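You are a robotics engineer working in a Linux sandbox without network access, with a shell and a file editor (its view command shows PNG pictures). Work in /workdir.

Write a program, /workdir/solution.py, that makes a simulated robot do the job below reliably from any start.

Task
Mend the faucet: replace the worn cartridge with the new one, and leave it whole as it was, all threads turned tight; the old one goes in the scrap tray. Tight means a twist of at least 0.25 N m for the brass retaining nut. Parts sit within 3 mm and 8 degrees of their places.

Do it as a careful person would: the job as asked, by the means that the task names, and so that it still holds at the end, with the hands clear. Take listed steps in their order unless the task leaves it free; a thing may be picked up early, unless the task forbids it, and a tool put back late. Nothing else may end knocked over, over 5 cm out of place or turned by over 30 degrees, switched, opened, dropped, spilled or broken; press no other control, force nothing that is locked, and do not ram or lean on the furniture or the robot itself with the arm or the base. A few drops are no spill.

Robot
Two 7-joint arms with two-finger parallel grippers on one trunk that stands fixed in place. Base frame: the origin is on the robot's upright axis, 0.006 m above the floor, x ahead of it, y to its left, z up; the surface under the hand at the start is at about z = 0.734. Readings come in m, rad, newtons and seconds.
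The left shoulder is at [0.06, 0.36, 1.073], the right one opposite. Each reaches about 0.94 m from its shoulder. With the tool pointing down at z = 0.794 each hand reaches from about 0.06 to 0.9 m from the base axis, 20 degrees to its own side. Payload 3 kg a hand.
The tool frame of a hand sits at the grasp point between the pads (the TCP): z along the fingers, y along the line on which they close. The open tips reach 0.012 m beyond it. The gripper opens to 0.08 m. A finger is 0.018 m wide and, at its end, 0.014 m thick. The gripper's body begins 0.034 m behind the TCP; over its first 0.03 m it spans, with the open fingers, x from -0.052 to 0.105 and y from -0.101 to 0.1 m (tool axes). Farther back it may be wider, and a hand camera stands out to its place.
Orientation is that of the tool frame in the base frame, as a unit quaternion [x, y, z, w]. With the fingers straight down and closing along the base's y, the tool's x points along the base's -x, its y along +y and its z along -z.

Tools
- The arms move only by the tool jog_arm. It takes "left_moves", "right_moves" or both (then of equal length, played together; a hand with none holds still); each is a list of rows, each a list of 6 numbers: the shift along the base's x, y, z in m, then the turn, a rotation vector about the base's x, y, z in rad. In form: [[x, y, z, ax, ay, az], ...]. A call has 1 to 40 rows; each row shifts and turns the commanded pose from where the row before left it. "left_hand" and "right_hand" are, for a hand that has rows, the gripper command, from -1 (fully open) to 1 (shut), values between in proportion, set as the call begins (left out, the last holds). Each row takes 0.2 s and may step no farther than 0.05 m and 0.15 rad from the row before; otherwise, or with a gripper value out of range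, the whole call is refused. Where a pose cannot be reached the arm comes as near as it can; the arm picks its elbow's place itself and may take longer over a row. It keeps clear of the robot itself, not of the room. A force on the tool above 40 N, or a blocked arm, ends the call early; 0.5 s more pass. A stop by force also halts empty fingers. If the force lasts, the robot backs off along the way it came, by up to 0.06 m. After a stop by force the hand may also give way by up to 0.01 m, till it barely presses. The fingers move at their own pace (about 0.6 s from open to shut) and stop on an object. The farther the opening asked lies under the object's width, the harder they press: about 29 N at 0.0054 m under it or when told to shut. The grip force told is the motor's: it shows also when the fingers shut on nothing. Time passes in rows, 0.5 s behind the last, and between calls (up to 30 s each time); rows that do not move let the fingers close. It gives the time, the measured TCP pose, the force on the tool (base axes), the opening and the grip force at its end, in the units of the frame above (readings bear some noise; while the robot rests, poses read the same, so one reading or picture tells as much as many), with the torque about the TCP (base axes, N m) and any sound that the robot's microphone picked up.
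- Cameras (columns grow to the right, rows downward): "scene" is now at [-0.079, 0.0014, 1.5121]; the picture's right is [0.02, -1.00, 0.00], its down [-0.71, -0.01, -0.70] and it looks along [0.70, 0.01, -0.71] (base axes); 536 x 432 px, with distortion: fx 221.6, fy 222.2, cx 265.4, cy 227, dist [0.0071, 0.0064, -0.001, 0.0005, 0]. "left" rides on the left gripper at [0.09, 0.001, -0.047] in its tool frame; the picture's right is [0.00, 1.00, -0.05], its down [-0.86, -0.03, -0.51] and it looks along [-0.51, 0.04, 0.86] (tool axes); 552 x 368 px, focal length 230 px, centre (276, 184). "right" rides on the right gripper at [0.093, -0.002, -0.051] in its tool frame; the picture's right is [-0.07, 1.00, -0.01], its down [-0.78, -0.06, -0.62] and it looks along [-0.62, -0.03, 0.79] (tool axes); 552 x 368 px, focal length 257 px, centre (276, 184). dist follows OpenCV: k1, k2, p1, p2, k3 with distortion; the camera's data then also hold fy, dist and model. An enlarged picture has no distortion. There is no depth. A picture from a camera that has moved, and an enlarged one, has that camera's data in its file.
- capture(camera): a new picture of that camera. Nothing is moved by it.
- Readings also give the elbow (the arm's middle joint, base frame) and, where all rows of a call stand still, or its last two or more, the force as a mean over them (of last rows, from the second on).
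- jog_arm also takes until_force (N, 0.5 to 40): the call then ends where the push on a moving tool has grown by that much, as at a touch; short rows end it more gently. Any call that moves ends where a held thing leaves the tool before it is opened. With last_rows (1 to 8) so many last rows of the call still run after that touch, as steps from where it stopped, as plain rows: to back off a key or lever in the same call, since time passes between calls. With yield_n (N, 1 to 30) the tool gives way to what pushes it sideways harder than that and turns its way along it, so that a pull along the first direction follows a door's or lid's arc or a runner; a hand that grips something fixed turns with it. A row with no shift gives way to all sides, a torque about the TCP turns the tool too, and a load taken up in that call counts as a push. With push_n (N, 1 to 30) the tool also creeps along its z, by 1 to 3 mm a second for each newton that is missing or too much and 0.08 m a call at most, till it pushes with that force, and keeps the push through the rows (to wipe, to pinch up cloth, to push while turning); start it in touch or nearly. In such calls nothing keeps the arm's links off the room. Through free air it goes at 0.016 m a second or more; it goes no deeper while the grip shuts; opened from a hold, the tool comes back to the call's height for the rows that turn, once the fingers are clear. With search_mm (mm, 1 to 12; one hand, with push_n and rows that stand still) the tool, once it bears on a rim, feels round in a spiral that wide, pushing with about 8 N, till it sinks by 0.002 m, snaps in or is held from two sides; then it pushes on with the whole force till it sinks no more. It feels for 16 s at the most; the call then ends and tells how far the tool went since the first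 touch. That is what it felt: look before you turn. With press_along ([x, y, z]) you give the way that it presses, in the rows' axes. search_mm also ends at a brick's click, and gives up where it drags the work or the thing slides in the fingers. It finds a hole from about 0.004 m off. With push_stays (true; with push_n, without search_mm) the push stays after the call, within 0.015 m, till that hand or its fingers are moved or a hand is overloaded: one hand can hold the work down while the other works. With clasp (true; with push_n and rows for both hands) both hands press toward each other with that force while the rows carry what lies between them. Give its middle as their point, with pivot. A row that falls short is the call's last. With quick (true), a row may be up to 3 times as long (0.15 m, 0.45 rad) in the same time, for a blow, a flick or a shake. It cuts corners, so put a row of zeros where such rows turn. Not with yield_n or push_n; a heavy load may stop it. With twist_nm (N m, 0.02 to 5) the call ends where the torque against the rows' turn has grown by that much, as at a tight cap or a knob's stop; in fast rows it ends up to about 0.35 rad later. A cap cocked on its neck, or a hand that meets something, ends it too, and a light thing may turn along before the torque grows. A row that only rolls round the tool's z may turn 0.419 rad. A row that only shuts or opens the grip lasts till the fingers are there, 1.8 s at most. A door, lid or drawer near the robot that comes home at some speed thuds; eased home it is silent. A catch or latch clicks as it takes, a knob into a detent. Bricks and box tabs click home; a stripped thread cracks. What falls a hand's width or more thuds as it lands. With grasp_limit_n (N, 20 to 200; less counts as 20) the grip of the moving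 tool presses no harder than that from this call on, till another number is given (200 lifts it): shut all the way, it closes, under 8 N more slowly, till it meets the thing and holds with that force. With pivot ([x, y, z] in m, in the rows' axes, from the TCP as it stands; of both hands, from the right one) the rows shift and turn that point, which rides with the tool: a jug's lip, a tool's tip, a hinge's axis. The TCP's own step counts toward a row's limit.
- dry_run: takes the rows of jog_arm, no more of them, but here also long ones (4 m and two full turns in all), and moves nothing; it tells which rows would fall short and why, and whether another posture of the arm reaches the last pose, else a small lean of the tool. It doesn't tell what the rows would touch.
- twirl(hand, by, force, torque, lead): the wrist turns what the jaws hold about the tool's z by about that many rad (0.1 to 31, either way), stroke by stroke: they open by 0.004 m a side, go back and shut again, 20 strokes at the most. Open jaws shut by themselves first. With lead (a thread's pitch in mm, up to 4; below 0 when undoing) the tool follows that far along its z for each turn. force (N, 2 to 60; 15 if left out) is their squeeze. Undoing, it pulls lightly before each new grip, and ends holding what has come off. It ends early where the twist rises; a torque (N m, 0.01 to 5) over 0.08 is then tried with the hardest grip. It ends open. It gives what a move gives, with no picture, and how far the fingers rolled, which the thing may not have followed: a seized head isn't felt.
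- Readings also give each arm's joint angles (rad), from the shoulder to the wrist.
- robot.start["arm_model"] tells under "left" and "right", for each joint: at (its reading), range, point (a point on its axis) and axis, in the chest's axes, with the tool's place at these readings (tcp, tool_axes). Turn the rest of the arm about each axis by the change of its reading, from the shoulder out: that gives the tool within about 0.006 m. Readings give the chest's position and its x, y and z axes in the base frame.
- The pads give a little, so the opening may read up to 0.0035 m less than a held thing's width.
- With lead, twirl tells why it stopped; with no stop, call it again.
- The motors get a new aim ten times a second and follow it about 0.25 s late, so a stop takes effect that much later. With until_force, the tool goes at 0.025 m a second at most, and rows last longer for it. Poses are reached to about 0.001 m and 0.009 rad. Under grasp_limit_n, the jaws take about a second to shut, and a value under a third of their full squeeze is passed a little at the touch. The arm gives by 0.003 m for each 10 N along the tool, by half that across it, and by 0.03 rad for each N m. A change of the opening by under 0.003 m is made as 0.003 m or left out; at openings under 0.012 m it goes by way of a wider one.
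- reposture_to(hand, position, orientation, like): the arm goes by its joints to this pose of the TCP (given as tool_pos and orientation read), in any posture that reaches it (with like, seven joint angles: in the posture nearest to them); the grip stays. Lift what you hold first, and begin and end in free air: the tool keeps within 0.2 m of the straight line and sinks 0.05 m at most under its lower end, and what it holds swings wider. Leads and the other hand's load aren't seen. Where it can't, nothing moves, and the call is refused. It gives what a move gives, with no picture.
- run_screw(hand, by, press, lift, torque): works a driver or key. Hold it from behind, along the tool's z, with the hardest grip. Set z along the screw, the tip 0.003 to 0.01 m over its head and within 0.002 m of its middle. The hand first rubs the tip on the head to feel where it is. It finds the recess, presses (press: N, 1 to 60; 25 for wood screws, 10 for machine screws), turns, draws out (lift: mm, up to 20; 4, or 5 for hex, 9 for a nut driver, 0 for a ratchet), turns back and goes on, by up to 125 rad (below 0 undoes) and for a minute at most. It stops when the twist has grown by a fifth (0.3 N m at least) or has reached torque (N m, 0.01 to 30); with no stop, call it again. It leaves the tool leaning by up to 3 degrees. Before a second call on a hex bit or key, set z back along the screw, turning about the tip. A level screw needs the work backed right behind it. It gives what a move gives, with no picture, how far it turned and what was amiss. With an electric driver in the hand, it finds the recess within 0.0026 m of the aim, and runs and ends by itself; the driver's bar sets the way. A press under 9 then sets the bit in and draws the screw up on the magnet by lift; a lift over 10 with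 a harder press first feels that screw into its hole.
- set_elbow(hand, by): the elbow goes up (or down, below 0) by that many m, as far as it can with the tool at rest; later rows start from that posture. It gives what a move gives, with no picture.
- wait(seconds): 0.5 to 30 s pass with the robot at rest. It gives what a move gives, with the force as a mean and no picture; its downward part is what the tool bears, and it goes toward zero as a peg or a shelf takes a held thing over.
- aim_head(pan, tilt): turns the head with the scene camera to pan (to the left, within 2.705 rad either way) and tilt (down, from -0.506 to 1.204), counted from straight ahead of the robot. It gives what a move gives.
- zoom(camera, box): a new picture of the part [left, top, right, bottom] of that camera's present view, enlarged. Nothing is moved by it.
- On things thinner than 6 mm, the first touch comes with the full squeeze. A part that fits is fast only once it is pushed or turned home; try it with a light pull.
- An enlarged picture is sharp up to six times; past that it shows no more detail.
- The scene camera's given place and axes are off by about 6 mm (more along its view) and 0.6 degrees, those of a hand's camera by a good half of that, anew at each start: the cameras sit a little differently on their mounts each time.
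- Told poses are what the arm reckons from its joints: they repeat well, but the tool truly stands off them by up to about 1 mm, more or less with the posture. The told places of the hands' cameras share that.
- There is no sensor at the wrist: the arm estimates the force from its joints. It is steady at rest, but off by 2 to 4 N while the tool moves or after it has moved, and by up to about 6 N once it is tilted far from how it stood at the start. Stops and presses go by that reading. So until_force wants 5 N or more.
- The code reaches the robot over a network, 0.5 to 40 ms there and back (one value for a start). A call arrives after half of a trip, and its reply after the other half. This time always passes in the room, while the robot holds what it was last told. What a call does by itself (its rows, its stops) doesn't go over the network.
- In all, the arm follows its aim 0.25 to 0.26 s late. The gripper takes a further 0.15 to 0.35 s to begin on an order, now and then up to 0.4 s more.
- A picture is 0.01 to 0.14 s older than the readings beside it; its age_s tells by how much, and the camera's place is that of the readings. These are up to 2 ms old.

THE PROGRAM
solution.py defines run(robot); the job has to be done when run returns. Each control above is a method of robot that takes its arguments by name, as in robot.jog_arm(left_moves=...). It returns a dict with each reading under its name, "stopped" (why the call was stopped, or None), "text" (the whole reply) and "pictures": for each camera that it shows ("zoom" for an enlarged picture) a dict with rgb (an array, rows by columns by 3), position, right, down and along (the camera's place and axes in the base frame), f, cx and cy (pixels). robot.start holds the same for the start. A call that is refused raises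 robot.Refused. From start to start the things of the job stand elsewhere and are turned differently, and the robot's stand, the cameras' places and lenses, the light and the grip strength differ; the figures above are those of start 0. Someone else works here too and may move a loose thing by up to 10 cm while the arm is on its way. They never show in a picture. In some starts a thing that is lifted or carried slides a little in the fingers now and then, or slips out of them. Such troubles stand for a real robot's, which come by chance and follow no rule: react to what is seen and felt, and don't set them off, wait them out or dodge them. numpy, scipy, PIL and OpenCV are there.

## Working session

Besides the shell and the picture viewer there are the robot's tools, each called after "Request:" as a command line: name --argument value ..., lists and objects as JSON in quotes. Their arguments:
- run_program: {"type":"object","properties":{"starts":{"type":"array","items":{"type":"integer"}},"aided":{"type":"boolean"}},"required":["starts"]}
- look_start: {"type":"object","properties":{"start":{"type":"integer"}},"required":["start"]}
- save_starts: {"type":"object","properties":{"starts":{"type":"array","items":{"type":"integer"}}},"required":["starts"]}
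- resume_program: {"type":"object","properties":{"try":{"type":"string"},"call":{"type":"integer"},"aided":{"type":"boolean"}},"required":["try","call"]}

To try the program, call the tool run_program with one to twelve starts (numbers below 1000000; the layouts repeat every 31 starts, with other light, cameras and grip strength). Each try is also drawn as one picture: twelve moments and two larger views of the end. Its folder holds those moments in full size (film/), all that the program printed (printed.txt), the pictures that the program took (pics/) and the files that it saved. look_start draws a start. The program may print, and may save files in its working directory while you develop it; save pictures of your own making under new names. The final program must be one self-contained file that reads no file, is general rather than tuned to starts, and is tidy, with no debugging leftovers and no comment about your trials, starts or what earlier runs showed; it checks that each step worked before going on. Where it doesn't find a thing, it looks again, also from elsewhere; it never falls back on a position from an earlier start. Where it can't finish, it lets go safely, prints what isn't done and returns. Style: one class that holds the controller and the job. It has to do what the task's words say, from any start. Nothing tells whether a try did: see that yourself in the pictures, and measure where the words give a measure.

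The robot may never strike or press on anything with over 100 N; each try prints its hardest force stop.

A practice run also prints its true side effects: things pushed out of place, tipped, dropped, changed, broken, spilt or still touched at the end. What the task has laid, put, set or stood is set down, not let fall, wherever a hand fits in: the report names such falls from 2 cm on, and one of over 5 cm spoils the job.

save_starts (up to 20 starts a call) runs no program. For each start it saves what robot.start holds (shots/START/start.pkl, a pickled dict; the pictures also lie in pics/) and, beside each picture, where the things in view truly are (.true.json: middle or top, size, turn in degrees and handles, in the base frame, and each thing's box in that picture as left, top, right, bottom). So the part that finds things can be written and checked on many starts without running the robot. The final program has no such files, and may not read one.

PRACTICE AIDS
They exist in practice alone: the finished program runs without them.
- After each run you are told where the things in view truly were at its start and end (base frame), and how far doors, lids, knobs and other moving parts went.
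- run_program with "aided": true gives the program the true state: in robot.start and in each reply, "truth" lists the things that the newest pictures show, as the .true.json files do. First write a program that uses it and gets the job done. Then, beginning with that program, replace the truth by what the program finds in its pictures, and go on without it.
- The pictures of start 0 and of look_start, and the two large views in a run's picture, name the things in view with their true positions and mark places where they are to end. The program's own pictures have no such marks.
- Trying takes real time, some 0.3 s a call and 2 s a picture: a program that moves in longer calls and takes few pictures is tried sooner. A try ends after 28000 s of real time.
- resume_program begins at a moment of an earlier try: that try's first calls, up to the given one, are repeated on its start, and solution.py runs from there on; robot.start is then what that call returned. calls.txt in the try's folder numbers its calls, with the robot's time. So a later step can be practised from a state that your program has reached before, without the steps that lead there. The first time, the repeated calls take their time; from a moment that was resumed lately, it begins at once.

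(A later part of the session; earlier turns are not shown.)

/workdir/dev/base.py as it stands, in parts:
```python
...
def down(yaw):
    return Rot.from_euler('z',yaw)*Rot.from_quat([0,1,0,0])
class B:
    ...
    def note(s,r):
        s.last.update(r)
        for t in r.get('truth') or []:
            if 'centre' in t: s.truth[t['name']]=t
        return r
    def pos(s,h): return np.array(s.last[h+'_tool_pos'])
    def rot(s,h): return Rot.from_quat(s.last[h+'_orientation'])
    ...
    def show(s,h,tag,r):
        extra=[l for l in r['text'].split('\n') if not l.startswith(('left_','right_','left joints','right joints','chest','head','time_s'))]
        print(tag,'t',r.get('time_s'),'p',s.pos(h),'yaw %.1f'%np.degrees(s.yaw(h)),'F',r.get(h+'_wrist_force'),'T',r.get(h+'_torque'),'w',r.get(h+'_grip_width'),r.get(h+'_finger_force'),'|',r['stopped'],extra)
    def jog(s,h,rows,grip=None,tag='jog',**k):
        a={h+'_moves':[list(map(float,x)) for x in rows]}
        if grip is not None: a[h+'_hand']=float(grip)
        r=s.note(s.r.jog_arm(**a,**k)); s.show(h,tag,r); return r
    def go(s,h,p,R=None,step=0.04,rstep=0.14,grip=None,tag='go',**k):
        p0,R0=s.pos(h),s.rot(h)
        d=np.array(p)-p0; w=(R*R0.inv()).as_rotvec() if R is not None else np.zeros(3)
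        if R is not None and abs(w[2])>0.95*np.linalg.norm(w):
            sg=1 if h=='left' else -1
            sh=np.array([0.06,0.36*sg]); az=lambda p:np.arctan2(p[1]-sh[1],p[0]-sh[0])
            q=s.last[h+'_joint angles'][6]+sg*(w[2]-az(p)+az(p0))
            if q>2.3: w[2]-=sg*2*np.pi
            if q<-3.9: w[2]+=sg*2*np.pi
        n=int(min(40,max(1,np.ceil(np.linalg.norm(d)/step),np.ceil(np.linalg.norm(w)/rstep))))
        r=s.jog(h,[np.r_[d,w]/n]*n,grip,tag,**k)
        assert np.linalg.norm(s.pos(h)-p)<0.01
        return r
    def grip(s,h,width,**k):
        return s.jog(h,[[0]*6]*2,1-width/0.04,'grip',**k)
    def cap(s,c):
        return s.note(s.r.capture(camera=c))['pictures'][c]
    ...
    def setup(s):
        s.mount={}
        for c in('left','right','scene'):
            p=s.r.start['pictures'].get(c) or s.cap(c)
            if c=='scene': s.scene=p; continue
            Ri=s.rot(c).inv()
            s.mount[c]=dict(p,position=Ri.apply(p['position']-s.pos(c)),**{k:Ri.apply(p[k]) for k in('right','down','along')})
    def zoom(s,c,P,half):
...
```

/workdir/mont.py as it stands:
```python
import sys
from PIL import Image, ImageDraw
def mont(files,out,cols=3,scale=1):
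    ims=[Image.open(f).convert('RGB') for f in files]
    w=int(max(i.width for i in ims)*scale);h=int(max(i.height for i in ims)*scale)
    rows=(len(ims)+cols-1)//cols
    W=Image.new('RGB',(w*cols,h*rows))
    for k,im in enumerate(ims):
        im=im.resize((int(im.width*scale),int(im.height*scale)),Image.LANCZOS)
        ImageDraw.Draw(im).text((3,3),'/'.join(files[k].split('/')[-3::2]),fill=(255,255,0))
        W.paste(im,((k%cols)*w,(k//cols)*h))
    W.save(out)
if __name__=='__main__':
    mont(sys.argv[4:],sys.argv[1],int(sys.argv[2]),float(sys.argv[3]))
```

View /workdir/runs/010_start0/film.png

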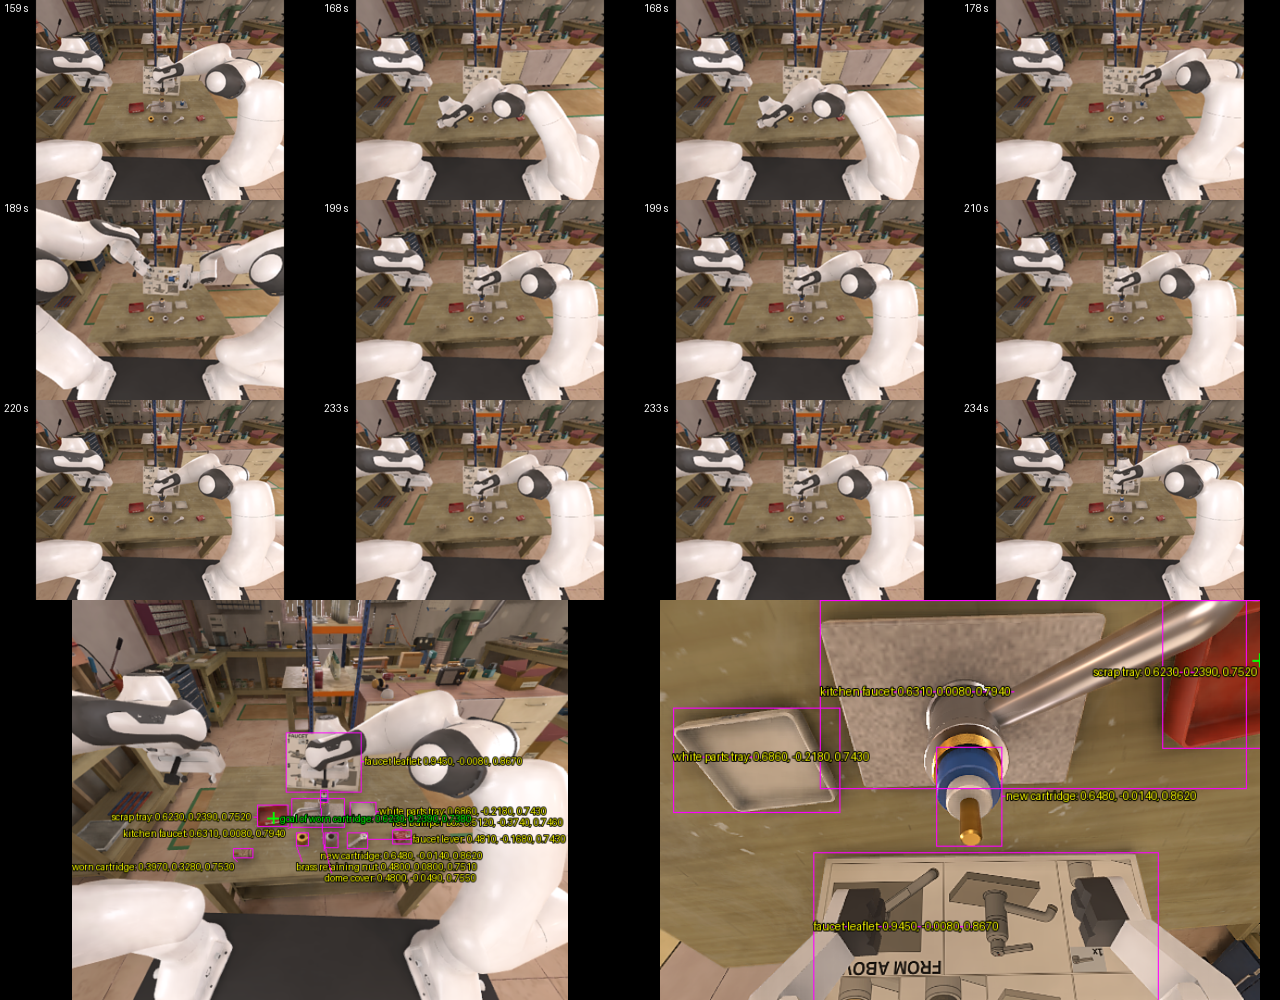

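```bash
cd /workdir
python3 - <<'EOF'
s=open('/workdir/dev/base.py').read()
s=s.replace("""        r=s.note(s.r.jog_arm(**a,**k)); s.show(h,tag,r); return r""","""        r=s.note(s.r.jog_arm(**a,**k)); s.show(h,tag,r)
        p,R=s.cmd[h]
        for x in rows: p=p+np.array(x[:3]); R=Rot.from_rotvec(x[3:])*R
        s.cmd[h]=(p,R)
        if r['stopped'] or 'push_n' in k: s.sync(h)
        return r
    def sync(s,h): s.cmd[h]=(s.pos(h),s.rot(h))""")
s=s.replace("p0,R0=s.pos(h),s.rot(h)","p0,R0=s.cmd[h]")
s=s.replace("'|',r['stopped'],extra)","'|',[e[:230] for e in extra])")
open('/workdir/dev/base.py','w').write(s)
EOF
cat > dev/e7.py <<'EOF'
def run(robot):
    b=B(robot); b.setup(); h='right'
    ax=np.array([0.6474,-0.0143]); T=0.734
    b.go('left',[0.45,0.40,1.1])
    def take(P,z,R,w):
        b.go(h,[*P,0.96],R,grip=1-w/0.04,tag='over'); b.go(h,[*P,z],R,step=0.02,tag='down'); b.grip(h,0)
    def put(P,z,R,w):
        b.go(h,[*P,0.96],R,tag='over'); b.go(h,[*P,z+0.004],R,step=0.02,tag='down'); b.go(h,[*P,z],R,step=0.001,tag='set'); b.grip(h,w); b.go(h,[*P,0.96],R,tag='up')
    def up(): b.go(h,[*b.cmd[h][0][:2],0.96],step=0.006,tag='up')
    RL=down(np.radians(-57)); RL2=RL*Rot.from_euler('y',np.radians(-13))
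    take(ax,0.897,RL,0.056); up(); put([0.5,-0.2],T+0.0185,RL2,0.056)
    take(ax,0.869,down(0),0.08); up(); put([0.48,-0.05],T+0.036,down(0),0.08)
    take(ax,0.869,down(0),0.08)
    for i in range(10):
        r=b.note(robot.twirl(hand=h,by=-3,force=30,torque=1.0,lead=-1.5)); b.show(h,'twirl',r); b.sync(h)
        b.zoom('scene',[*ax,0.85],0.04)
        if r['stopped']: break
    up(); put([0.48,0.06],T+0.035,down(0),0.08)
    b.zoom('scene',[*ax,0.85],0.3)
    take([0.48,0.06],T+0.035,down(0),0.08); up()
    b.go(h,[*ax,0.96],down(0)); b.go(h,[*ax,0.895],down(0),step=0.01)
    for i in range(18):
        r=b.jog(h,[[0,0,-0.001,0,0,0]]*3+[[0]*6]*2,tag='nut')
        if r[h+'_wrist_force'][2]>3: break
    b.zoom('scene',[*ax,0.85],0.04)
    r=b.note(robot.twirl(hand=h,by=25,force=30,torque=0.6,lead=1.5)); b.show(h,'twirl',r); b.sync(h)
    b.zoom('scene',[*ax,0.85],0.04)
    b.grip(h,0.08); up()
    take([0.48,-0.05],T+0.036,down(0),0.08); up()
    b.go(h,[*ax,0.96],down(0)); b.go(h,[*ax,0.91],down(0),step=0.01)
    for i in range(18):
        r=b.jog(h,[[0,0,-0.002,0,0,0]]*2+[[0]*6]*2,tag='dome')
        if r[h+'_wrist_force'][2]>22: break
    b.zoom('scene',[*ax,0.85],0.04)
    b.go(h,b.pos(h));b.grip(h,0.08); up()
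    take([0.5,-0.2],T+0.0185,RL2,0.056); up()
    b.go(h,[*ax,0.96],RL); b.go(h,[*ax,0.92],RL,step=0.01)
    for i in range(18):
        r=b.jog(h,[[0,0,-0.002,0,0,0]]*2+[[0]*6]*2,tag='lever')
        if r[h+'_wrist_force'][2]>22: break
    b.go(h,b.pos(h));b.grip(h,0.08); up()
    b.zoom('scene',[*ax,0.85],0.08)
EOF
cat dev/base.py dev/e7.py > solution.py
```

```text
(no output)
```

Request:
run_program --starts '[0]' --aided true

```text
start 0: the program ran to its end; ended at 402 s after 91 calls; force stops 0; side effects: none; picture: runs/011_start0/film.png
truly, at the start (base frame, m): kitchen faucet middle [0.631, 0.008, 0.794], turned -92.0 degrees; new cartridge middle [0.692, -0.226, 0.777], turned -162.0 degrees; dome cover middle [0.647, -0.014, 0.854], turned -92.0 degrees; faucet lever middle [0.629, 0.017, 0.895], turned -92.0 degrees; scrap tray top [0.623, 0.239, 0.738], turned -80.0 degrees; scrap tray middle [0.623, 0.239, 0.752], turned -80.0 degrees; red bumper box middle [0.512, -0.374, 0.746], turned -72.0 degrees
truly, at the end (base frame, m): kitchen faucet middle [0.63, 0.007, 0.794], turned -92.0 degrees; new cartridge middle [0.692, -0.226, 0.777], turned -162.0 degrees; brass retaining nut middle [0.646, -0.011, 0.861], turned -167.0 degrees; dome cover middle [0.649, -0.011, 0.891], turned -102.0 degrees; faucet lever middle [0.632, 0.016, 0.931], turned -93.0 degrees; scrap tray top [0.623, 0.239, 0.738], turned -80.0 degrees; white parts tray middle [0.686, -0.218, 0.743], turned -87.0 degrees; faucet leaflet middle [0.945, -0.008, 0.867], turned -93.0 degrees; scrap tray middle [0.623, 0.239, 0.752], turned -80.0 degrees; red bumper box middle [0.512, -0.374, 0.746], turned -72.0 degrees
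0.6495 -0.0125  0.9108] yaw 0.1 F [0.0, 1.2, 13.7] T [0.19, -0.04, 0.05] w 0.0553 29.0 | []
dome t 368.3 p [ 0.6497 -0.0109  0.9088] yaw 0.1 F [0.1, 2.3, 16.6] T [0.37, -0.19, 0.05] w 0.0553 29.1 | []
dome t 369.6 p [ 0.6499 -0.0105  0.9053] yaw 0.1 F [0.6, 4.2, 18.2] T [0.31, 0.05, 0.02] w 0.0553 28.9 | []
dome t 370.9 p [ 0.6502 -0.0101  0.903 ] yaw 0.2 F [2.6, 3.2, 19.4] T [0.46, 0.07, 0.13] w 0.0553 29.2 | []
dome t 372.2 p [ 0.6502 -0.0102  0.9015] yaw 0.1 F [0.1, 2.9, 23.0] T [0.43, 0.07, 0.1] w 0.0556 29.2 | []
    T brass retaining nut [0.646, -0.011, 0.86] [0.05, 0.05, 0.034] -165.0 14 [0.837, 0.884]
    T dome cover [0.649, -0.01, 0.892] [0.056, 0.056, 0.042] -95.0 8 [0.866, 0.917]
go t 373.0 p [ 0.6509 -0.0096  0.9021] yaw 0.1 F [-0.4, -0.2, 1.1] T [-0.02, 0.03, 0.0] w 0.0553 28.7 | []
grip t 374.3 p [ 0.6507 -0.01    0.901 ] yaw 0.1 F [0.1, -0.8, -1.0] T [0.08, -0.02, 0.01] w 0.0801 0.1 | []
up t 376.8 p [ 0.6505 -0.0098  0.9588] yaw 0.1 F [0.0, -0.9, -0.8] T [0.08, -0.07, 0.06] w 0.0801 0.0 | []
over t 379.0 p [ 0.5001 -0.2002  0.959 ] yaw -57.0 F [1.1, -0.8, -0.7] T [0.02, 0.11, -0.12] w 0.056 0.1 | []
down t 381.7 p [ 0.5002 -0.1996  0.751 ] yaw -56.7 F [-0.3, -0.2, -1.5] T [-0.02, -0.11, 0.08] w 0.056 0.0 | []
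grip t 383.2 p [ 0.5    -0.1997  0.7509] yaw -56.7 F [0.2, -0.2, -1.7] T [-0.07, -0.06, 0.06] w 0.035 29.6 | []
up t 390.8 p [ 0.5006 -0.1999  0.9578] yaw -56.7 F [1.2, -0.2, -3.4] T [-0.08, 0.08, 0.0] w 0.035 28.7 | []
go t 392.6 p [ 0.648  -0.0142  0.958 ] yaw -56.9 F [-0.3, -0.6, -3.1] T [0.04, -0.11, 0.04] w 0.035 28.8 | []
go t 393.9 p [ 0.6486 -0.0139  0.9266] yaw -56.8 F [-3.1, -1.9, 14.1] T [0.06, 0.13, 0.11] w 0.035 30.1 | []
lever t 395.2 p [ 0.6491 -0.0138  0.9261] yaw -56.9 F [-4.8, -3.2, 21.3] T [0.02, 0.38, 0.1] w 0.035 29.2 | []
lever t 396.6 p [ 0.649  -0.0138  0.926 ] yaw -56.9 F [-5.4, -5.1, 26.4] T [-0.04, 0.5, 0.12] w 0.035 29.1 | []
go t 397.3 p [ 0.649  -0.0138  0.9265] yaw -56.8 F [-1.3, -1.2, 4.9] T [0.02, 0.13, 0.1] w 0.035 29.2 | []
grip t 399.8 p [ 0.6488 -0.0136  0.9268] yaw -57.0 F [0.8, 1.3, -1.6] T [-0.08, 0.02, 0.0] w 0.0801 0.0 | []
up t 401.6 p [ 0.6494 -0.0139  0.9574] yaw -57.0 F [0.6, 0.4, -0.4] T [-0.13, 0.07, 0.07] w 0.0801 0.0 | []
    T brass retaining nut [0.646, -0.011, 0.861] [0.05, 0.05, 0.034] -167.0 14 [0.838, 0.884]
    T dome cover [0.649, -0.011, 0.891] [0.056, 0.056, 0.042] -102.0 10 [0.864, 0.918]
    T faucet lever [0.632, 0.016, 0.931] [0.095, 0.075, 0.027] -93.0 10 [0.908, 0.954]
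```

Request:
save_starts --starts '[31,32,38,42]'

```text
shots/31: start.pkl, pics/000_scene.true.json, pics/000_right.true.json, pics/000_left.true.json
shots/32: start.pkl, pics/000_scene.true.json, pics/000_right.true.json, pics/000_left.true.json
shots/38: start.pkl, pics/000_scene.true.json, pics/000_right.true.json, pics/000_left.true.json
shots/42: start.pkl, pics/000_scene.true.json, pics/000_right.true.json, pics/000_left.true.json
```

```bash
cd /workdir; grep -v '^over\|^down\|^up\|T white\|T red\|T scrap\|leaflet' runs/011_start0/printed.txt | sed 's/ T \[[^]]*\]//' | cut -c1-330; python3 -c "
import json,pickle
for s in (31,32,38,42):
    d=json.load(open(f'shots/{s}/pics/000_scene.true.json'))
    p=pickle.load(open(f'shots/{s}/start.pkl','rb'))
    print('--',s,p['left_tool_pos'],p['right_tool_pos'])
    for t in d['things'][:2]:
        print('  ',t['name'],t['centre'],t['size'],t['yaw'],t['tilt'],t['foot_top_z'])
"
```

```text
go t 2.7 p [0.4504 0.3996 1.0999] yaw 0.0 F [-0.7, 0.6, 1.2] w 0.0801 0.0 | []
grip t 7.9 p [ 0.6471 -0.0138  0.8967] yaw -57.0 F [1.0, 0.5, -1.9] w 0.035 29.3 | []
set t 18.1 p [ 0.4996 -0.201   0.7527] yaw -57.1 F [0.9, -0.6, -0.3] w 0.035 28.3 | []
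grip t 19.4 p [ 0.4995 -0.201   0.7527] yaw -57.1 F [0.7, -0.2, -0.7] w 0.056 0.1 | []
grip t 26.6 p [ 0.6469 -0.0145  0.869 ] yaw -0.1 F [2.9, 2.7, -2.5] w 0.0553 28.6 | []
set t 35.8 p [ 0.4794 -0.0502  0.77  ] yaw 0.0 F [1.0, -1.1, -2.2] w 0.0553 29.2 | []
grip t 37.1 p [ 0.4794 -0.0502  0.77  ] yaw 0.0 F [0.8, -1.4, -2.0] w 0.0801 0.1 | []
grip t 43.5 p [ 0.6465 -0.0142  0.8692] yaw 0.0 F [0.3, -0.1, -1.8] w 0.0493 28.5 | []
twirl t 53.9 p [ 0.6485 -0.0142  0.8699] yaw 172.4 F [1.9, -1.5, -2.4] w 0.0742 0.0 | ['fingers rolled: -3.002', 'strokes: 2']
    T kitchen faucet [0.631, 0.008, 0.794] [0.251, 0.181, 0.119] -92.0 0 [0.734, 0.853]
    T new cartridge [0.692, -0.226, 0.777] [0.037, 0.037, 0.077] -162.0 0 [0.738, 0.815]
    T brass retaining nut [0.647, -0.014, 0.852] [0.05, 0.05, 0.034] 80.0 0 [0.836, 0.869]
    T dome cover [0.48, -0.05, 0.755] [0.056, 0.056, 0.042] -92.0 0 [0.734, 0.776]
    T faucet lever [0.482, -0.171, 0.743] [0.095, 0.075, 0.027] -93.0 13 [0.716, 0.77]
    T worn cartridge [0.647, -0.014, 0.861] [0.037, 0.037, 0.077] -92.0 0 [0.823, 0.9]
twirl t 72.9 p [ 0.6475 -0.0141  0.8702] yaw -135.3 F [1.8, -0.5, -0.1] w 0.0742 0.0 | ['fingers rolled: -3.002', 'strokes: 2']
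    T brass retaining nut [0.647, -0.014, 0.853] [0.05, 0.05, 0.034] -108.0 0 [0.836, 0.87]
twirl t 101.5 p [ 0.6472 -0.0145  0.8713] yaw -143.3 F [1.8, -1.0, -2.0] w 0.0742 0.1 | ['fingers rolled: -3.002', 'strokes: 3']
    T brass retaining nut [0.647, -0.014, 0.854] [0.05, 0.05, 0.034] 63.0 0 [0.837, 0.871]
twirl t 129.3 p [ 0.6471 -0.0145  0.872 ] yaw -150.8 F [1.9, -0.6, -2.5] w 0.0742 0.1 | ['fingers rolled: -3.002', 'strokes: 3']
    T brass retaining nut [0.647, -0.014, 0.855] [0.05, 0.05, 0.034] -125.0 0 [0.838, 0.872]
twirl t 157.5 p [ 0.6475 -0.0142  0.8727] yaw -158.6 F [0.0, -0.3, -2.0] w 0.0742 0.0 | ['fingers rolled: -3.002', 'strokes: 3']
    T brass retaining nut [0.647, -0.014, 0.855] [0.05, 0.05, 0.034] 47.0 0 [0.839, 0.872]
twirl t 187.0 p [ 0.6478 -0.014   0.8733] yaw -166.3 F [1.1, -0.3, -2.2] w 0.0742 0.1 | ['fingers rolled: -3.002', 'strokes: 3']
    T brass retaining nut [0.647, -0.014, 0.856] [0.05, 0.05, 0.034] -141.0 0 [0.839, 0.873]
    T worn cartridge [0.648, -0.014, 0.862] [0.037, 0.037, 0.077] -92.0 0 [0.823, 0.9]
twirl t 217.2 p [ 0.6481 -0.0143  0.8756] yaw -177.9 F [0.1, 0.2, -1.4] w 0.0749 0.0 | ['fingers rolled: -3.002', 'strokes: 3']
    T kitchen faucet [0.631, 0.007, 0.794] [0.251, 0.181, 0.119] -92.0 0 [0.734, 0.853]
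    T brass retaining nut [0.647, -0.015, 0.856] [0.05, 0.05, 0.034] -142.0 0 [0.839, 0.873]
    T worn cartridge [0.647, -0.015, 0.862] [0.037, 0.037, 0.077] -92.0 0 [0.823, 0.9]
twirl t 235.6 p [ 0.6473 -0.0136  0.8833] yaw -125.8 F [1.7, -0.7, -1.6] w 0.0479 28.7 | ['fingers rolled: -3.002', 'strokes: 2', 'stopped: it has come off its thread and is still held']
    T kitchen faucet [0.63, 0.007, 0.794] [0.251, 0.181, 0.119] -92.0 0 [0.734, 0.853]
    T brass retaining nut [0.647, -0.014, 0.862] [0.05, 0.05, 0.034] -20.0 4 [0.843, 0.88]
    T worn cartridge [0.647, -0.014, 0.862] [0.037, 0.037, 0.077] -92.0 2 [0.823, 0.901]
set t 249.1 p [0.4804 0.0622 0.7749] yaw -0.0 F [-0.6, -1.8, 10.2] w 0.0476 29.0 | []
grip t 251.2 p [0.4806 0.0622 0.7749] yaw -0.0 F [1.3, -0.8, -1.8] w 0.0798 0.0 | []
    T brass retaining nut [0.48, 0.062, 0.751] [0.05, 0.05, 0.034] 105.0 0 [0.734, 0.768]
grip t 257.8 p [0.4793 0.0618 0.7691] yaw 0.1 F [1.4, -1.0, 0.7] w 0.0479 28.9 | []
go t 266.2 p [ 0.6466 -0.0127  0.961 ] yaw 0.1 F [-0.7, 0.5, -2.4] w 0.0479 28.9 | []
go t 268.1 p [ 0.6469 -0.0128  0.8967] yaw 0.1 F [0.7, -0.8, -1.8] w 0.0479 29.1 | []
nut t 269.7 p [ 0.6471 -0.0131  0.8935] yaw 0.1 F [0.2, -0.9, -1.7] w 0.0479 29.3 | []
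nut t 271.2 p [ 0.6474 -0.0131  0.89  ] yaw 0.1 F [-0.5, -0.2, -2.0] w 0.0479 29.4 | []
nut t 272.7 p [ 0.6472 -0.0131  0.8876] yaw 0.1 F [-0.5, -0.6, -2.6] w 0.0479 29.2 | []
nut t 274.2 p [ 0.6472 -0.0131  0.8839] yaw 0.1 F [0.3, -1.7, -0.9] w 0.0479 28.8 | []
nut t 275.7 p [ 0.6464 -0.0131  0.8815] yaw 0.1 F [-0.6, 0.4, -2.6] w 0.0479 29.6 | []
nut t 277.2 p [ 0.6467 -0.0128  0.8811] yaw 0.1 F [0.5, -0.2, 1.3] w 0.0479 29.0 | []
nut t 278.8 p [ 0.6471 -0.0127  0.8809] yaw 0.0 F [-3.3, -2.0, 7.3] w 0.0479 29.0 | []
    T brass retaining nut [0.648, -0.013, 0.863] [0.05, 0.05, 0.034] 105.0 0 [0.846, 0.88]
twirl t 342.4 p [ 0.646  -0.015   0.8819] yaw -90.6 F [0.0, -0.1, -1.7] w 0.0728 0.0 | ['fingers rolled: 17.279', 'strokes: 7']
    T brass retaining nut [0.646, -0.013, 0.861] [0.05, 0.05, 0.034] -165.0 7 [0.841, 0.882]
grip t 343.5 p [ 0.646  -0.015   0.8819] yaw -90.6 F [0.2, 0.1, -1.7] w 0.0798 0.0 | []
grip t 354.2 p [ 0.4802 -0.0499  0.7701] yaw 0.1 F [-0.9, 0.4, -1.5] w 0.0553 29.0 | []
go t 362.6 p [ 0.6484 -0.0141  0.959 ] yaw 0.1 F [0.2, -0.5, -1.9] w 0.0553 29.3 | []
go t 364.3 p [ 0.648  -0.0138  0.9125] yaw 0.1 F [-1.7, -2.2, 4.2] w 0.0553 29.2 | []
dome t 365.6 p [ 0.6487 -0.0133  0.9117] yaw 0.1 F [0.0, -0.6, 8.8] w 0.0553 28.9 | []
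dome t 367.0 p [ 0.6495 -0.0125  0.9108] yaw 0.1 F [0.0, 1.2, 13.7] w 0.0553 29.0 | []
dome t 368.3 p [ 0.6497 -0.0109  0.9088] yaw 0.1 F [0.1, 2.3, 16.6] w 0.0553 29.1 | []
dome t 369.6 p [ 0.6499 -0.0105  0.9053] yaw 0.1 F [0.6, 4.2, 18.2] w 0.0553 28.9 | []
dome t 370.9 p [ 0.6502 -0.0101  0.903 ] yaw 0.2 F [2.6, 3.2, 19.4] w 0.0553 29.2 | []
dome t 372.2 p [ 0.6502 -0.0102  0.9015] yaw 0.1 F [0.1, 2.9, 23.0] w 0.0556 29.2 | []
    T brass retaining nut [0.646, -0.011, 0.86] [0.05, 0.05, 0.034] -165.0 14 [0.837, 0.884]
    T dome cover [0.649, -0.01, 0.892] [0.056, 0.056, 0.042] -95.0 8 [0.866, 0.917]
go t 373.0 p [ 0.6509 -0.0096  0.9021] yaw 0.1 F [-0.4, -0.2, 1.1] w 0.0553 28.7 | []
grip t 374.3 p [ 0.6507 -0.01    0.901 ] yaw 0.1 F [0.1, -0.8, -1.0] w 0.0801 0.1 | []
grip t 383.2 p [ 0.5    -0.1997  0.7509] yaw -56.7 F [0.2, -0.2, -1.7] w 0.035 29.6 | []
go t 392.6 p [ 0.648  -0.0142  0.958 ] yaw -56.9 F [-0.3, -0.6, -3.1] w 0.035 28.8 | []
go t 393.9 p [ 0.6486 -0.0139  0.9266] yaw -56.8 F [-3.1, -1.9, 14.1] w 0.035 30.1 | []
lever t 395.2 p [ 0.6491 -0.0138  0.9261] yaw -56.9 F [-4.8, -3.2, 21.3] w 0.035 29.2 | []
lever t 396.6 p [ 0.649  -0.0138  0.926 ] yaw -56.9 F [-5.4, -5.1, 26.4] w 0.035 29.1 | []
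go t 397.3 p [ 0.649  -0.0138  0.9265] yaw -56.8 F [-1.3, -1.2, 4.9] w 0.035 29.2 | []
grip t 399.8 p [ 0.6488 -0.0136  0.9268] yaw -57.0 F [0.8, 1.3, -1.6] w 0.0801 0.0 | []
    T brass retaining nut [0.646, -0.011, 0.861] [0.05, 0.05, 0.034] -167.0 14 [0.838, 0.884]
    T dome cover [0.649, -0.011, 0.891] [0.056, 0.056, 0.042] -102.0 10 [0.864, 0.918]
    T faucet lever [0.632, 0.016, 0.931] [0.095, 0.075, 0.027] -93.0 10 [0.908, 0.954]
-- 31 [0.4932, 0.2381, 1.1554] [0.6092, -0.2289, 1.101]
   kitchen faucet [0.631, 0.008, 0.794] [0.251, 0.181, 0.119] -92.0 0 [0.734, 0.853]
   new cartridge [0.692, -0.226, 0.777] [0.037, 0.037, 0.077] -162.0 0 [0.738, 0.815]
-- 32 [0.5391, 0.1753, 1.0698] [0.4819, -0.2745, 1.1171]
   kitchen faucet [0.681, -0.136, 0.798] [0.233, 0.168, 0.11] 69.0 0 [0.742, 0.853]
   new cartridge [0.797, 0.096, 0.782] [0.034, 0.034, 0.072] -90.0 0 [0.746, 0.818]
-- 38 [0.5938, 0.298, 1.0912] [0.6087, -0.2351, 1.0877]
   kitchen faucet [0.775, 0.021, 0.804] [0.234, 0.169, 0.111] 95.0 0 [0.748, 0.859]
   new cartridge [0.839, 0.237, 0.788] [0.034, 0.034, 0.072] 115.0 0 [0.752, 0.824]
-- 42 [0.4818, 0.3473, 1.0596] [0.5638, -0.1591, 1.1002]
   kitchen faucet [0.797, 0.142, 0.792] [0.242, 0.174, 0.114] 95.0 0 [0.735, 0.849]
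   new cartridge [0.753, 0.393, 0.775] [0.035, 0.035, 0.074] 26.0 0 [0.738, 0.813]
```

```bash
cd /workdir
cat > dev/e8.py <<'EOF'
def run(robot):
    b=B(robot); b.setup()
    def both(pl,pr,Rl,Rr):
        rows={}
        for h,p,R in(('left',pl,Rl),('right',pr,Rr)):
            p0,R0=b.cmd[h]; rows[h+'_moves']=[list(np.r_[np.array(p)-p0,(R*R0.inv()).as_rotvec()]/10)]*10; b.cmd[h]=(np.array(p),R)
        r=b.note(robot.jog_arm(**rows)); b.show('left','both',r)
    both([0.42,0.45,1.2],[0.42,-0.45,1.2],down(0),down(0))
    b.note(robot.aim_head(pan=0,tilt=0.8))
    b.scene=b.cap('scene')
    b.zoom('scene',[0.62,0,0.74],0.45)
    for y in(-0.13,0.13): b.zoom('scene',[0.66,y,0.9],0.14)
    both([0.56,0.2,1.2],[0.56,-0.2,1.2],down(0),down(0))
    b.cap('left');b.cap('right')
    json.dump(dict(truth=b.truth,last={k:v for k,v in b.last.items() if k not in('pictures',)}),open('truth.json','w'))
    print('\n'*3000)
EOF
cat dev/base.py dev/e8.py > solution.py
```

```text
(no output)
```

Request:
run_program --starts '[1,5,7,10,11,12,13,15]' --aided true

```text
start 1: the program ran to its end; ended at 6 s after 9 calls; force stops 0; side effects: none; picture: runs/013_start1/film.png
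truly, at the start (base frame, m): kitchen faucet middle [0.681, -0.136, 0.798], turned 69.0 degrees; new cartridge middle [0.797, 0.096, 0.782], turned -90.0 degrees; dome cover middle [0.673, -0.112, 0.854], turned 69.0 degrees; faucet lever middle [0.68, -0.144, 0.892], turned 69.0 degrees; scrap tray top [0.683, -0.355, 0.746], turned 86.0 degrees; faucet leaflet middle [0.461, -0.099, 0.875], turned 73.0 degrees; white parts tray middle [0.806, 0.113, 0.751], turned 88.0 degrees
truly, at the end (base frame, m): kitchen faucet middle [0.681, -0.136, 0.798], turned 69.0 degrees; new cartridge middle [0.797, 0.096, 0.782], turned -90.0 degrees; dome cover middle [0.673, -0.112, 0.854], turned 69.0 degrees; faucet lever middle [0.68, -0.144, 0.892], turned 69.0 degrees; scrap tray top [0.683, -0.355, 0.746], turned 86.0 degrees; faucet leaflet middle [0.461, -0.099, 0.875], turned 73.0 degrees

start 5: the program ran to its end; ended at 6 s after 9 calls; force stops 0; side effects: none; picture: runs/013_start5/film.png
truly, at the start (base frame, m): kitchen faucet middle [0.754, 0.106, 0.8], turned 119.0 degrees; new cartridge middle [0.726, 0.337, 0.784], turned 129.0 degrees; dome cover middle [0.73, 0.116, 0.856], turned 119.0 degrees; faucet lever middle [0.76, 0.101, 0.893], turned 119.0 degrees; scrap tray top [0.804, -0.113, 0.749], turned 84.0 degrees; faucet leaflet middle [0.479, 0.108, 0.877], turned 85.0 degrees; white parts tray middle [0.75, 0.351, 0.753], turned 123.0 degrees
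truly, at the end (base frame, m): kitchen faucet middle [0.754, 0.106, 0.8], turned 119.0 degrees; new cartridge middle [0.726, 0.337, 0.784], turned 129.0 degrees; dome cover middle [0.73, 0.116, 0.856], turned 119.0 degrees; faucet lever middle [0.76, 0.101, 0.893], turned 119.0 degrees; worn cartridge middle [0.73, 0.116, 0.862], turned 119.0 degrees; scrap tray top [0.804, -0.113, 0.749], turned 84.0 degrees; faucet leaflet middle [0.479, 0.108, 0.877], turned 85.0 degrees

start 7: the program ran to its end; ended at 6 s after 9 calls; force stops 0; side effects: none; picture: runs/013_start7/film.png
truly, at the start (base frame, m): kitchen faucet middle [0.775, 0.021, 0.804], turned 95.0 degrees; new cartridge middle [0.839, 0.237, 0.788], turned 115.0 degrees; dome cover middle [0.757, 0.04, 0.86], turned 95.0 degrees; faucet lever middle [0.778, 0.013, 0.898], turned 95.0 degrees; scrap tray top [0.842, -0.259, 0.752], turned 102.0 degrees; faucet leaflet middle [0.516, 0.015, 0.881], turned 96.0 degrees; white parts tray middle [0.826, 0.26, 0.757], turned 74.0 degrees
truly, at the end (base frame, m): kitchen faucet middle [0.775, 0.021, 0.804], turned 95.0 degrees; new cartridge middle [0.839, 0.237, 0.788], turned 115.0 degrees; dome cover middle [0.757, 0.04, 0.86], turned 95.0 degrees; faucet lever middle [0.778, 0.013, 0.898], turned 95.0 degrees; worn cartridge middle [0.757, 0.04, 0.867], turned 95.0 degrees; scrap tray top [0.842, -0.259, 0.752], turned 102.0 degrees; faucet leaflet middle [0.516, 0.015, 0.881], turned 96.0 degrees

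start 10: the program ran to its end; ended at 6 s after 9 calls; force stops 0; side effects: none; picture: runs/013_start10/film.png
truly, at the start (base frame, m): kitchen faucet middle [0.79, 0.05, 0.798], turned 81.0 degrees; new cartridge middle [0.84, 0.319, 0.782], turned 164.0 degrees; dome cover middle [0.777, 0.073, 0.858], turned 81.0 degrees; faucet lever middle [0.792, 0.041, 0.898], turned 81.0 degrees; scrap tray top [0.894, -0.242, 0.744], turned 125.0 degrees; faucet leaflet middle [0.523, 0.021, 0.872], turned 88.0 degrees; white parts tray middle [0.827, 0.303, 0.748], turned 80.0 degrees
truly, at the end (base frame, m): kitchen faucet middle [0.79, 0.05, 0.798], turned 81.0 degrees; new cartridge middle [0.84, 0.319, 0.782], turned 164.0 degrees; dome cover middle [0.777, 0.073, 0.858], turned 81.0 degrees; faucet lever middle [0.792, 0.041, 0.898], turned 81.0 degrees; worn cartridge middle [0.777, 0.073, 0.865], turned 81.0 degrees; scrap tray top [0.894, -0.242, 0.744], turned 125.0 degrees; faucet leaflet middle [0.523, 0.021, 0.872], turned 88.0 degrees

start 11: the program ran to its end; ended at 6 s after 9 calls; force stops 0; side effects: none; picture: runs/013_start11/film.png
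truly, at the start (base frame, m): kitchen faucet middle [0.797, 0.142, 0.792], turned 95.0 degrees; new cartridge middle [0.753, 0.393, 0.775], turned 26.0 degrees; dome cover middle [0.778, 0.161, 0.85], turned 95.0 degrees; faucet lever middle [0.8, 0.134, 0.889], turned 95.0 degrees; worn cartridge middle [0.778, 0.161, 0.857], turned 95.0 degrees; scrap tray top [0.847, -0.089, 0.739], turned 113.0 degrees; faucet leaflet middle [0.535, 0.121, 0.867], turned 96.0 degrees; scrap tray middle [0.847, -0.089, 0.752], turned 113.0 degrees
truly, at the end (base frame, m): kitchen faucet middle [0.797, 0.142, 0.792], turned 95.0 degrees; new cartridge middle [0.753, 0.393, 0.775], turned 26.0 degrees; dome cover middle [0.778, 0.161, 0.85], turned 95.0 degrees; faucet lever middle [0.8, 0.134, 0.889], turned 95.0 degrees; worn cartridge middle [0.778, 0.161, 0.857], turned 95.0 degrees; scrap tray top [0.847, -0.089, 0.739], turned 113.0 degrees; faucet leaflet middle [0.535, 0.121, 0.867], turned 96.0 degrees

start 12: the program ran to its end; ended at 7 s after 9 calls; force stops 0; side effects: none; picture: runs/013_start12/film.png
truly, at the start (base frame, m): kitchen faucet middle [0.737, -0.18, 0.803], turned 57.0 degrees; new cartridge middle [0.781, 0.076, 0.787], turned -17.0 degrees; dome cover middle [0.734, -0.153, 0.862], turned 57.0 degrees; faucet lever middle [0.734, -0.188, 0.901], turned 57.0 degrees; scrap tray top [0.697, -0.406, 0.75], turned 92.0 degrees; faucet leaflet middle [0.452, -0.125, 0.878], turned 70.0 degrees; scrap tray middle [0.697, -0.406, 0.764], turned 92.0 degrees
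truly, at the end (base frame, m): kitchen faucet middle [0.737, -0.18, 0.803], turned 57.0 degrees; new cartridge middle [0.781, 0.076, 0.787], turned -17.0 degrees; dome cover middle [0.734, -0.153, 0.862], turned 57.0 degrees; faucet lever middle [0.734, -0.188, 0.901], turned 57.0 degrees; scrap tray top [0.697, -0.406, 0.75], turned 92.0 degrees; faucet leaflet middle [0.452, -0.125, 0.878], turned 70.0 degrees

start 13: the program ran to its end; ended at 6 s after 9 calls; force stops 0; side effects: none; picture: runs/013_start13/film.png
truly, at the start (base frame, m): kitchen faucet middle [0.729, 0.0, 0.808], turned 111.0 degrees; new cartridge middle [0.746, 0.3, 0.791], turned 4.0 degrees; dome cover middle [0.705, 0.013, 0.869], turned 111.0 degrees; faucet lever middle [0.735, -0.007, 0.91], turned 111.0 degrees; scrap tray top [0.792, -0.213, 0.753], turned 93.0 degrees; white parts tray middle [0.772, 0.29, 0.758], turned 101.0 degrees
truly, at the end (base frame, m): kitchen faucet middle [0.729, 0.0, 0.808], turned 111.0 degrees; new cartridge middle [0.746, 0.3, 0.791], turned 4.0 degrees; dome cover middle [0.705, 0.013, 0.869], turned 111.0 degrees; faucet lever middle [0.735, -0.007, 0.91], turned 111.0 degrees; worn cartridge middle [0.705, 0.013, 0.876], turned 111.0 degrees; scrap tray top [0.792, -0.213, 0.753], turned 93.0 degrees; faucet leaflet middle [0.448, 0.009, 0.882], turned 80.0 degrees

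start 15: the program ran to its end; ended at 8 s after 9 calls; force stops 0; side effects: none; picture: runs/013_start15/film.png
truly, at the start (base frame, m): kitchen faucet middle [0.754, 0.172, 0.787], turned 120.0 degrees; new cartridge middle [0.773, 0.39, 0.771], turned 3.0 degrees; dome cover middle [0.73, 0.182, 0.845], turned 120.0 degrees; faucet lever middle [0.76, 0.166, 0.883], turned 120.0 degrees; scrap tray top [0.882, -0.109, 0.735], turned 89.0 degrees; faucet leaflet middle [0.503, 0.101, 0.864], turned 97.0 degrees; scrap tray middle [0.882, -0.109, 0.749], turned 89.0 degrees
truly, at the end (base frame, m): kitchen faucet middle [0.754, 0.172, 0.787], turned 120.0 degrees; new cartridge middle [0.773, 0.39, 0.771], turned 3.0 degrees; dome cover middle [0.73, 0.182, 0.845], turned 120.0 degrees; faucet lever middle [0.76, 0.166, 0.883], turned 120.0 degrees; worn cartridge middle [0.73, 0.182, 0.851], turned 120.0 degrees; scrap tray top [0.882, -0.109, 0.735], turned 89.0 degrees; faucet leaflet middle [0.503, 0.101, 0.864], turned 97.0 degrees
```

```bash
cd /workdir; ls runs; ls runs/*start15 runs/*start15/pics
```

```text
002_start0
003_start0
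004_start0
005_start0
006_start0
007_start0
008_start0
009_start0
010_start0
011_start0
013_start1
013_start10
013_start11
013_start12
013_start13
013_start15
013_start5
013_start7
runs/013_start15:
calls.txt
film
film.png
pics
printed.txt
solution.py
truth.json

runs/013_start15/pics:
000_left.json
000_left.png
000_right.json
000_right.png
000_scene.json
000_scene.png
003_scene.json
003_scene.png
004_zoom.json
004_zoom.png
005_zoom.json
005_zoom.png
006_zoom.json
006_zoom.png
008_left.json
008_left.png
009_right.json
009_right.png
```

```bash
cd /workdir; python3 mont.py pics/m.png 4 0.9 runs/013_start{11,12,10}/pics/00{4_zoom,6_zoom,8_left,9_right}.png
```

```text
(no output)
```

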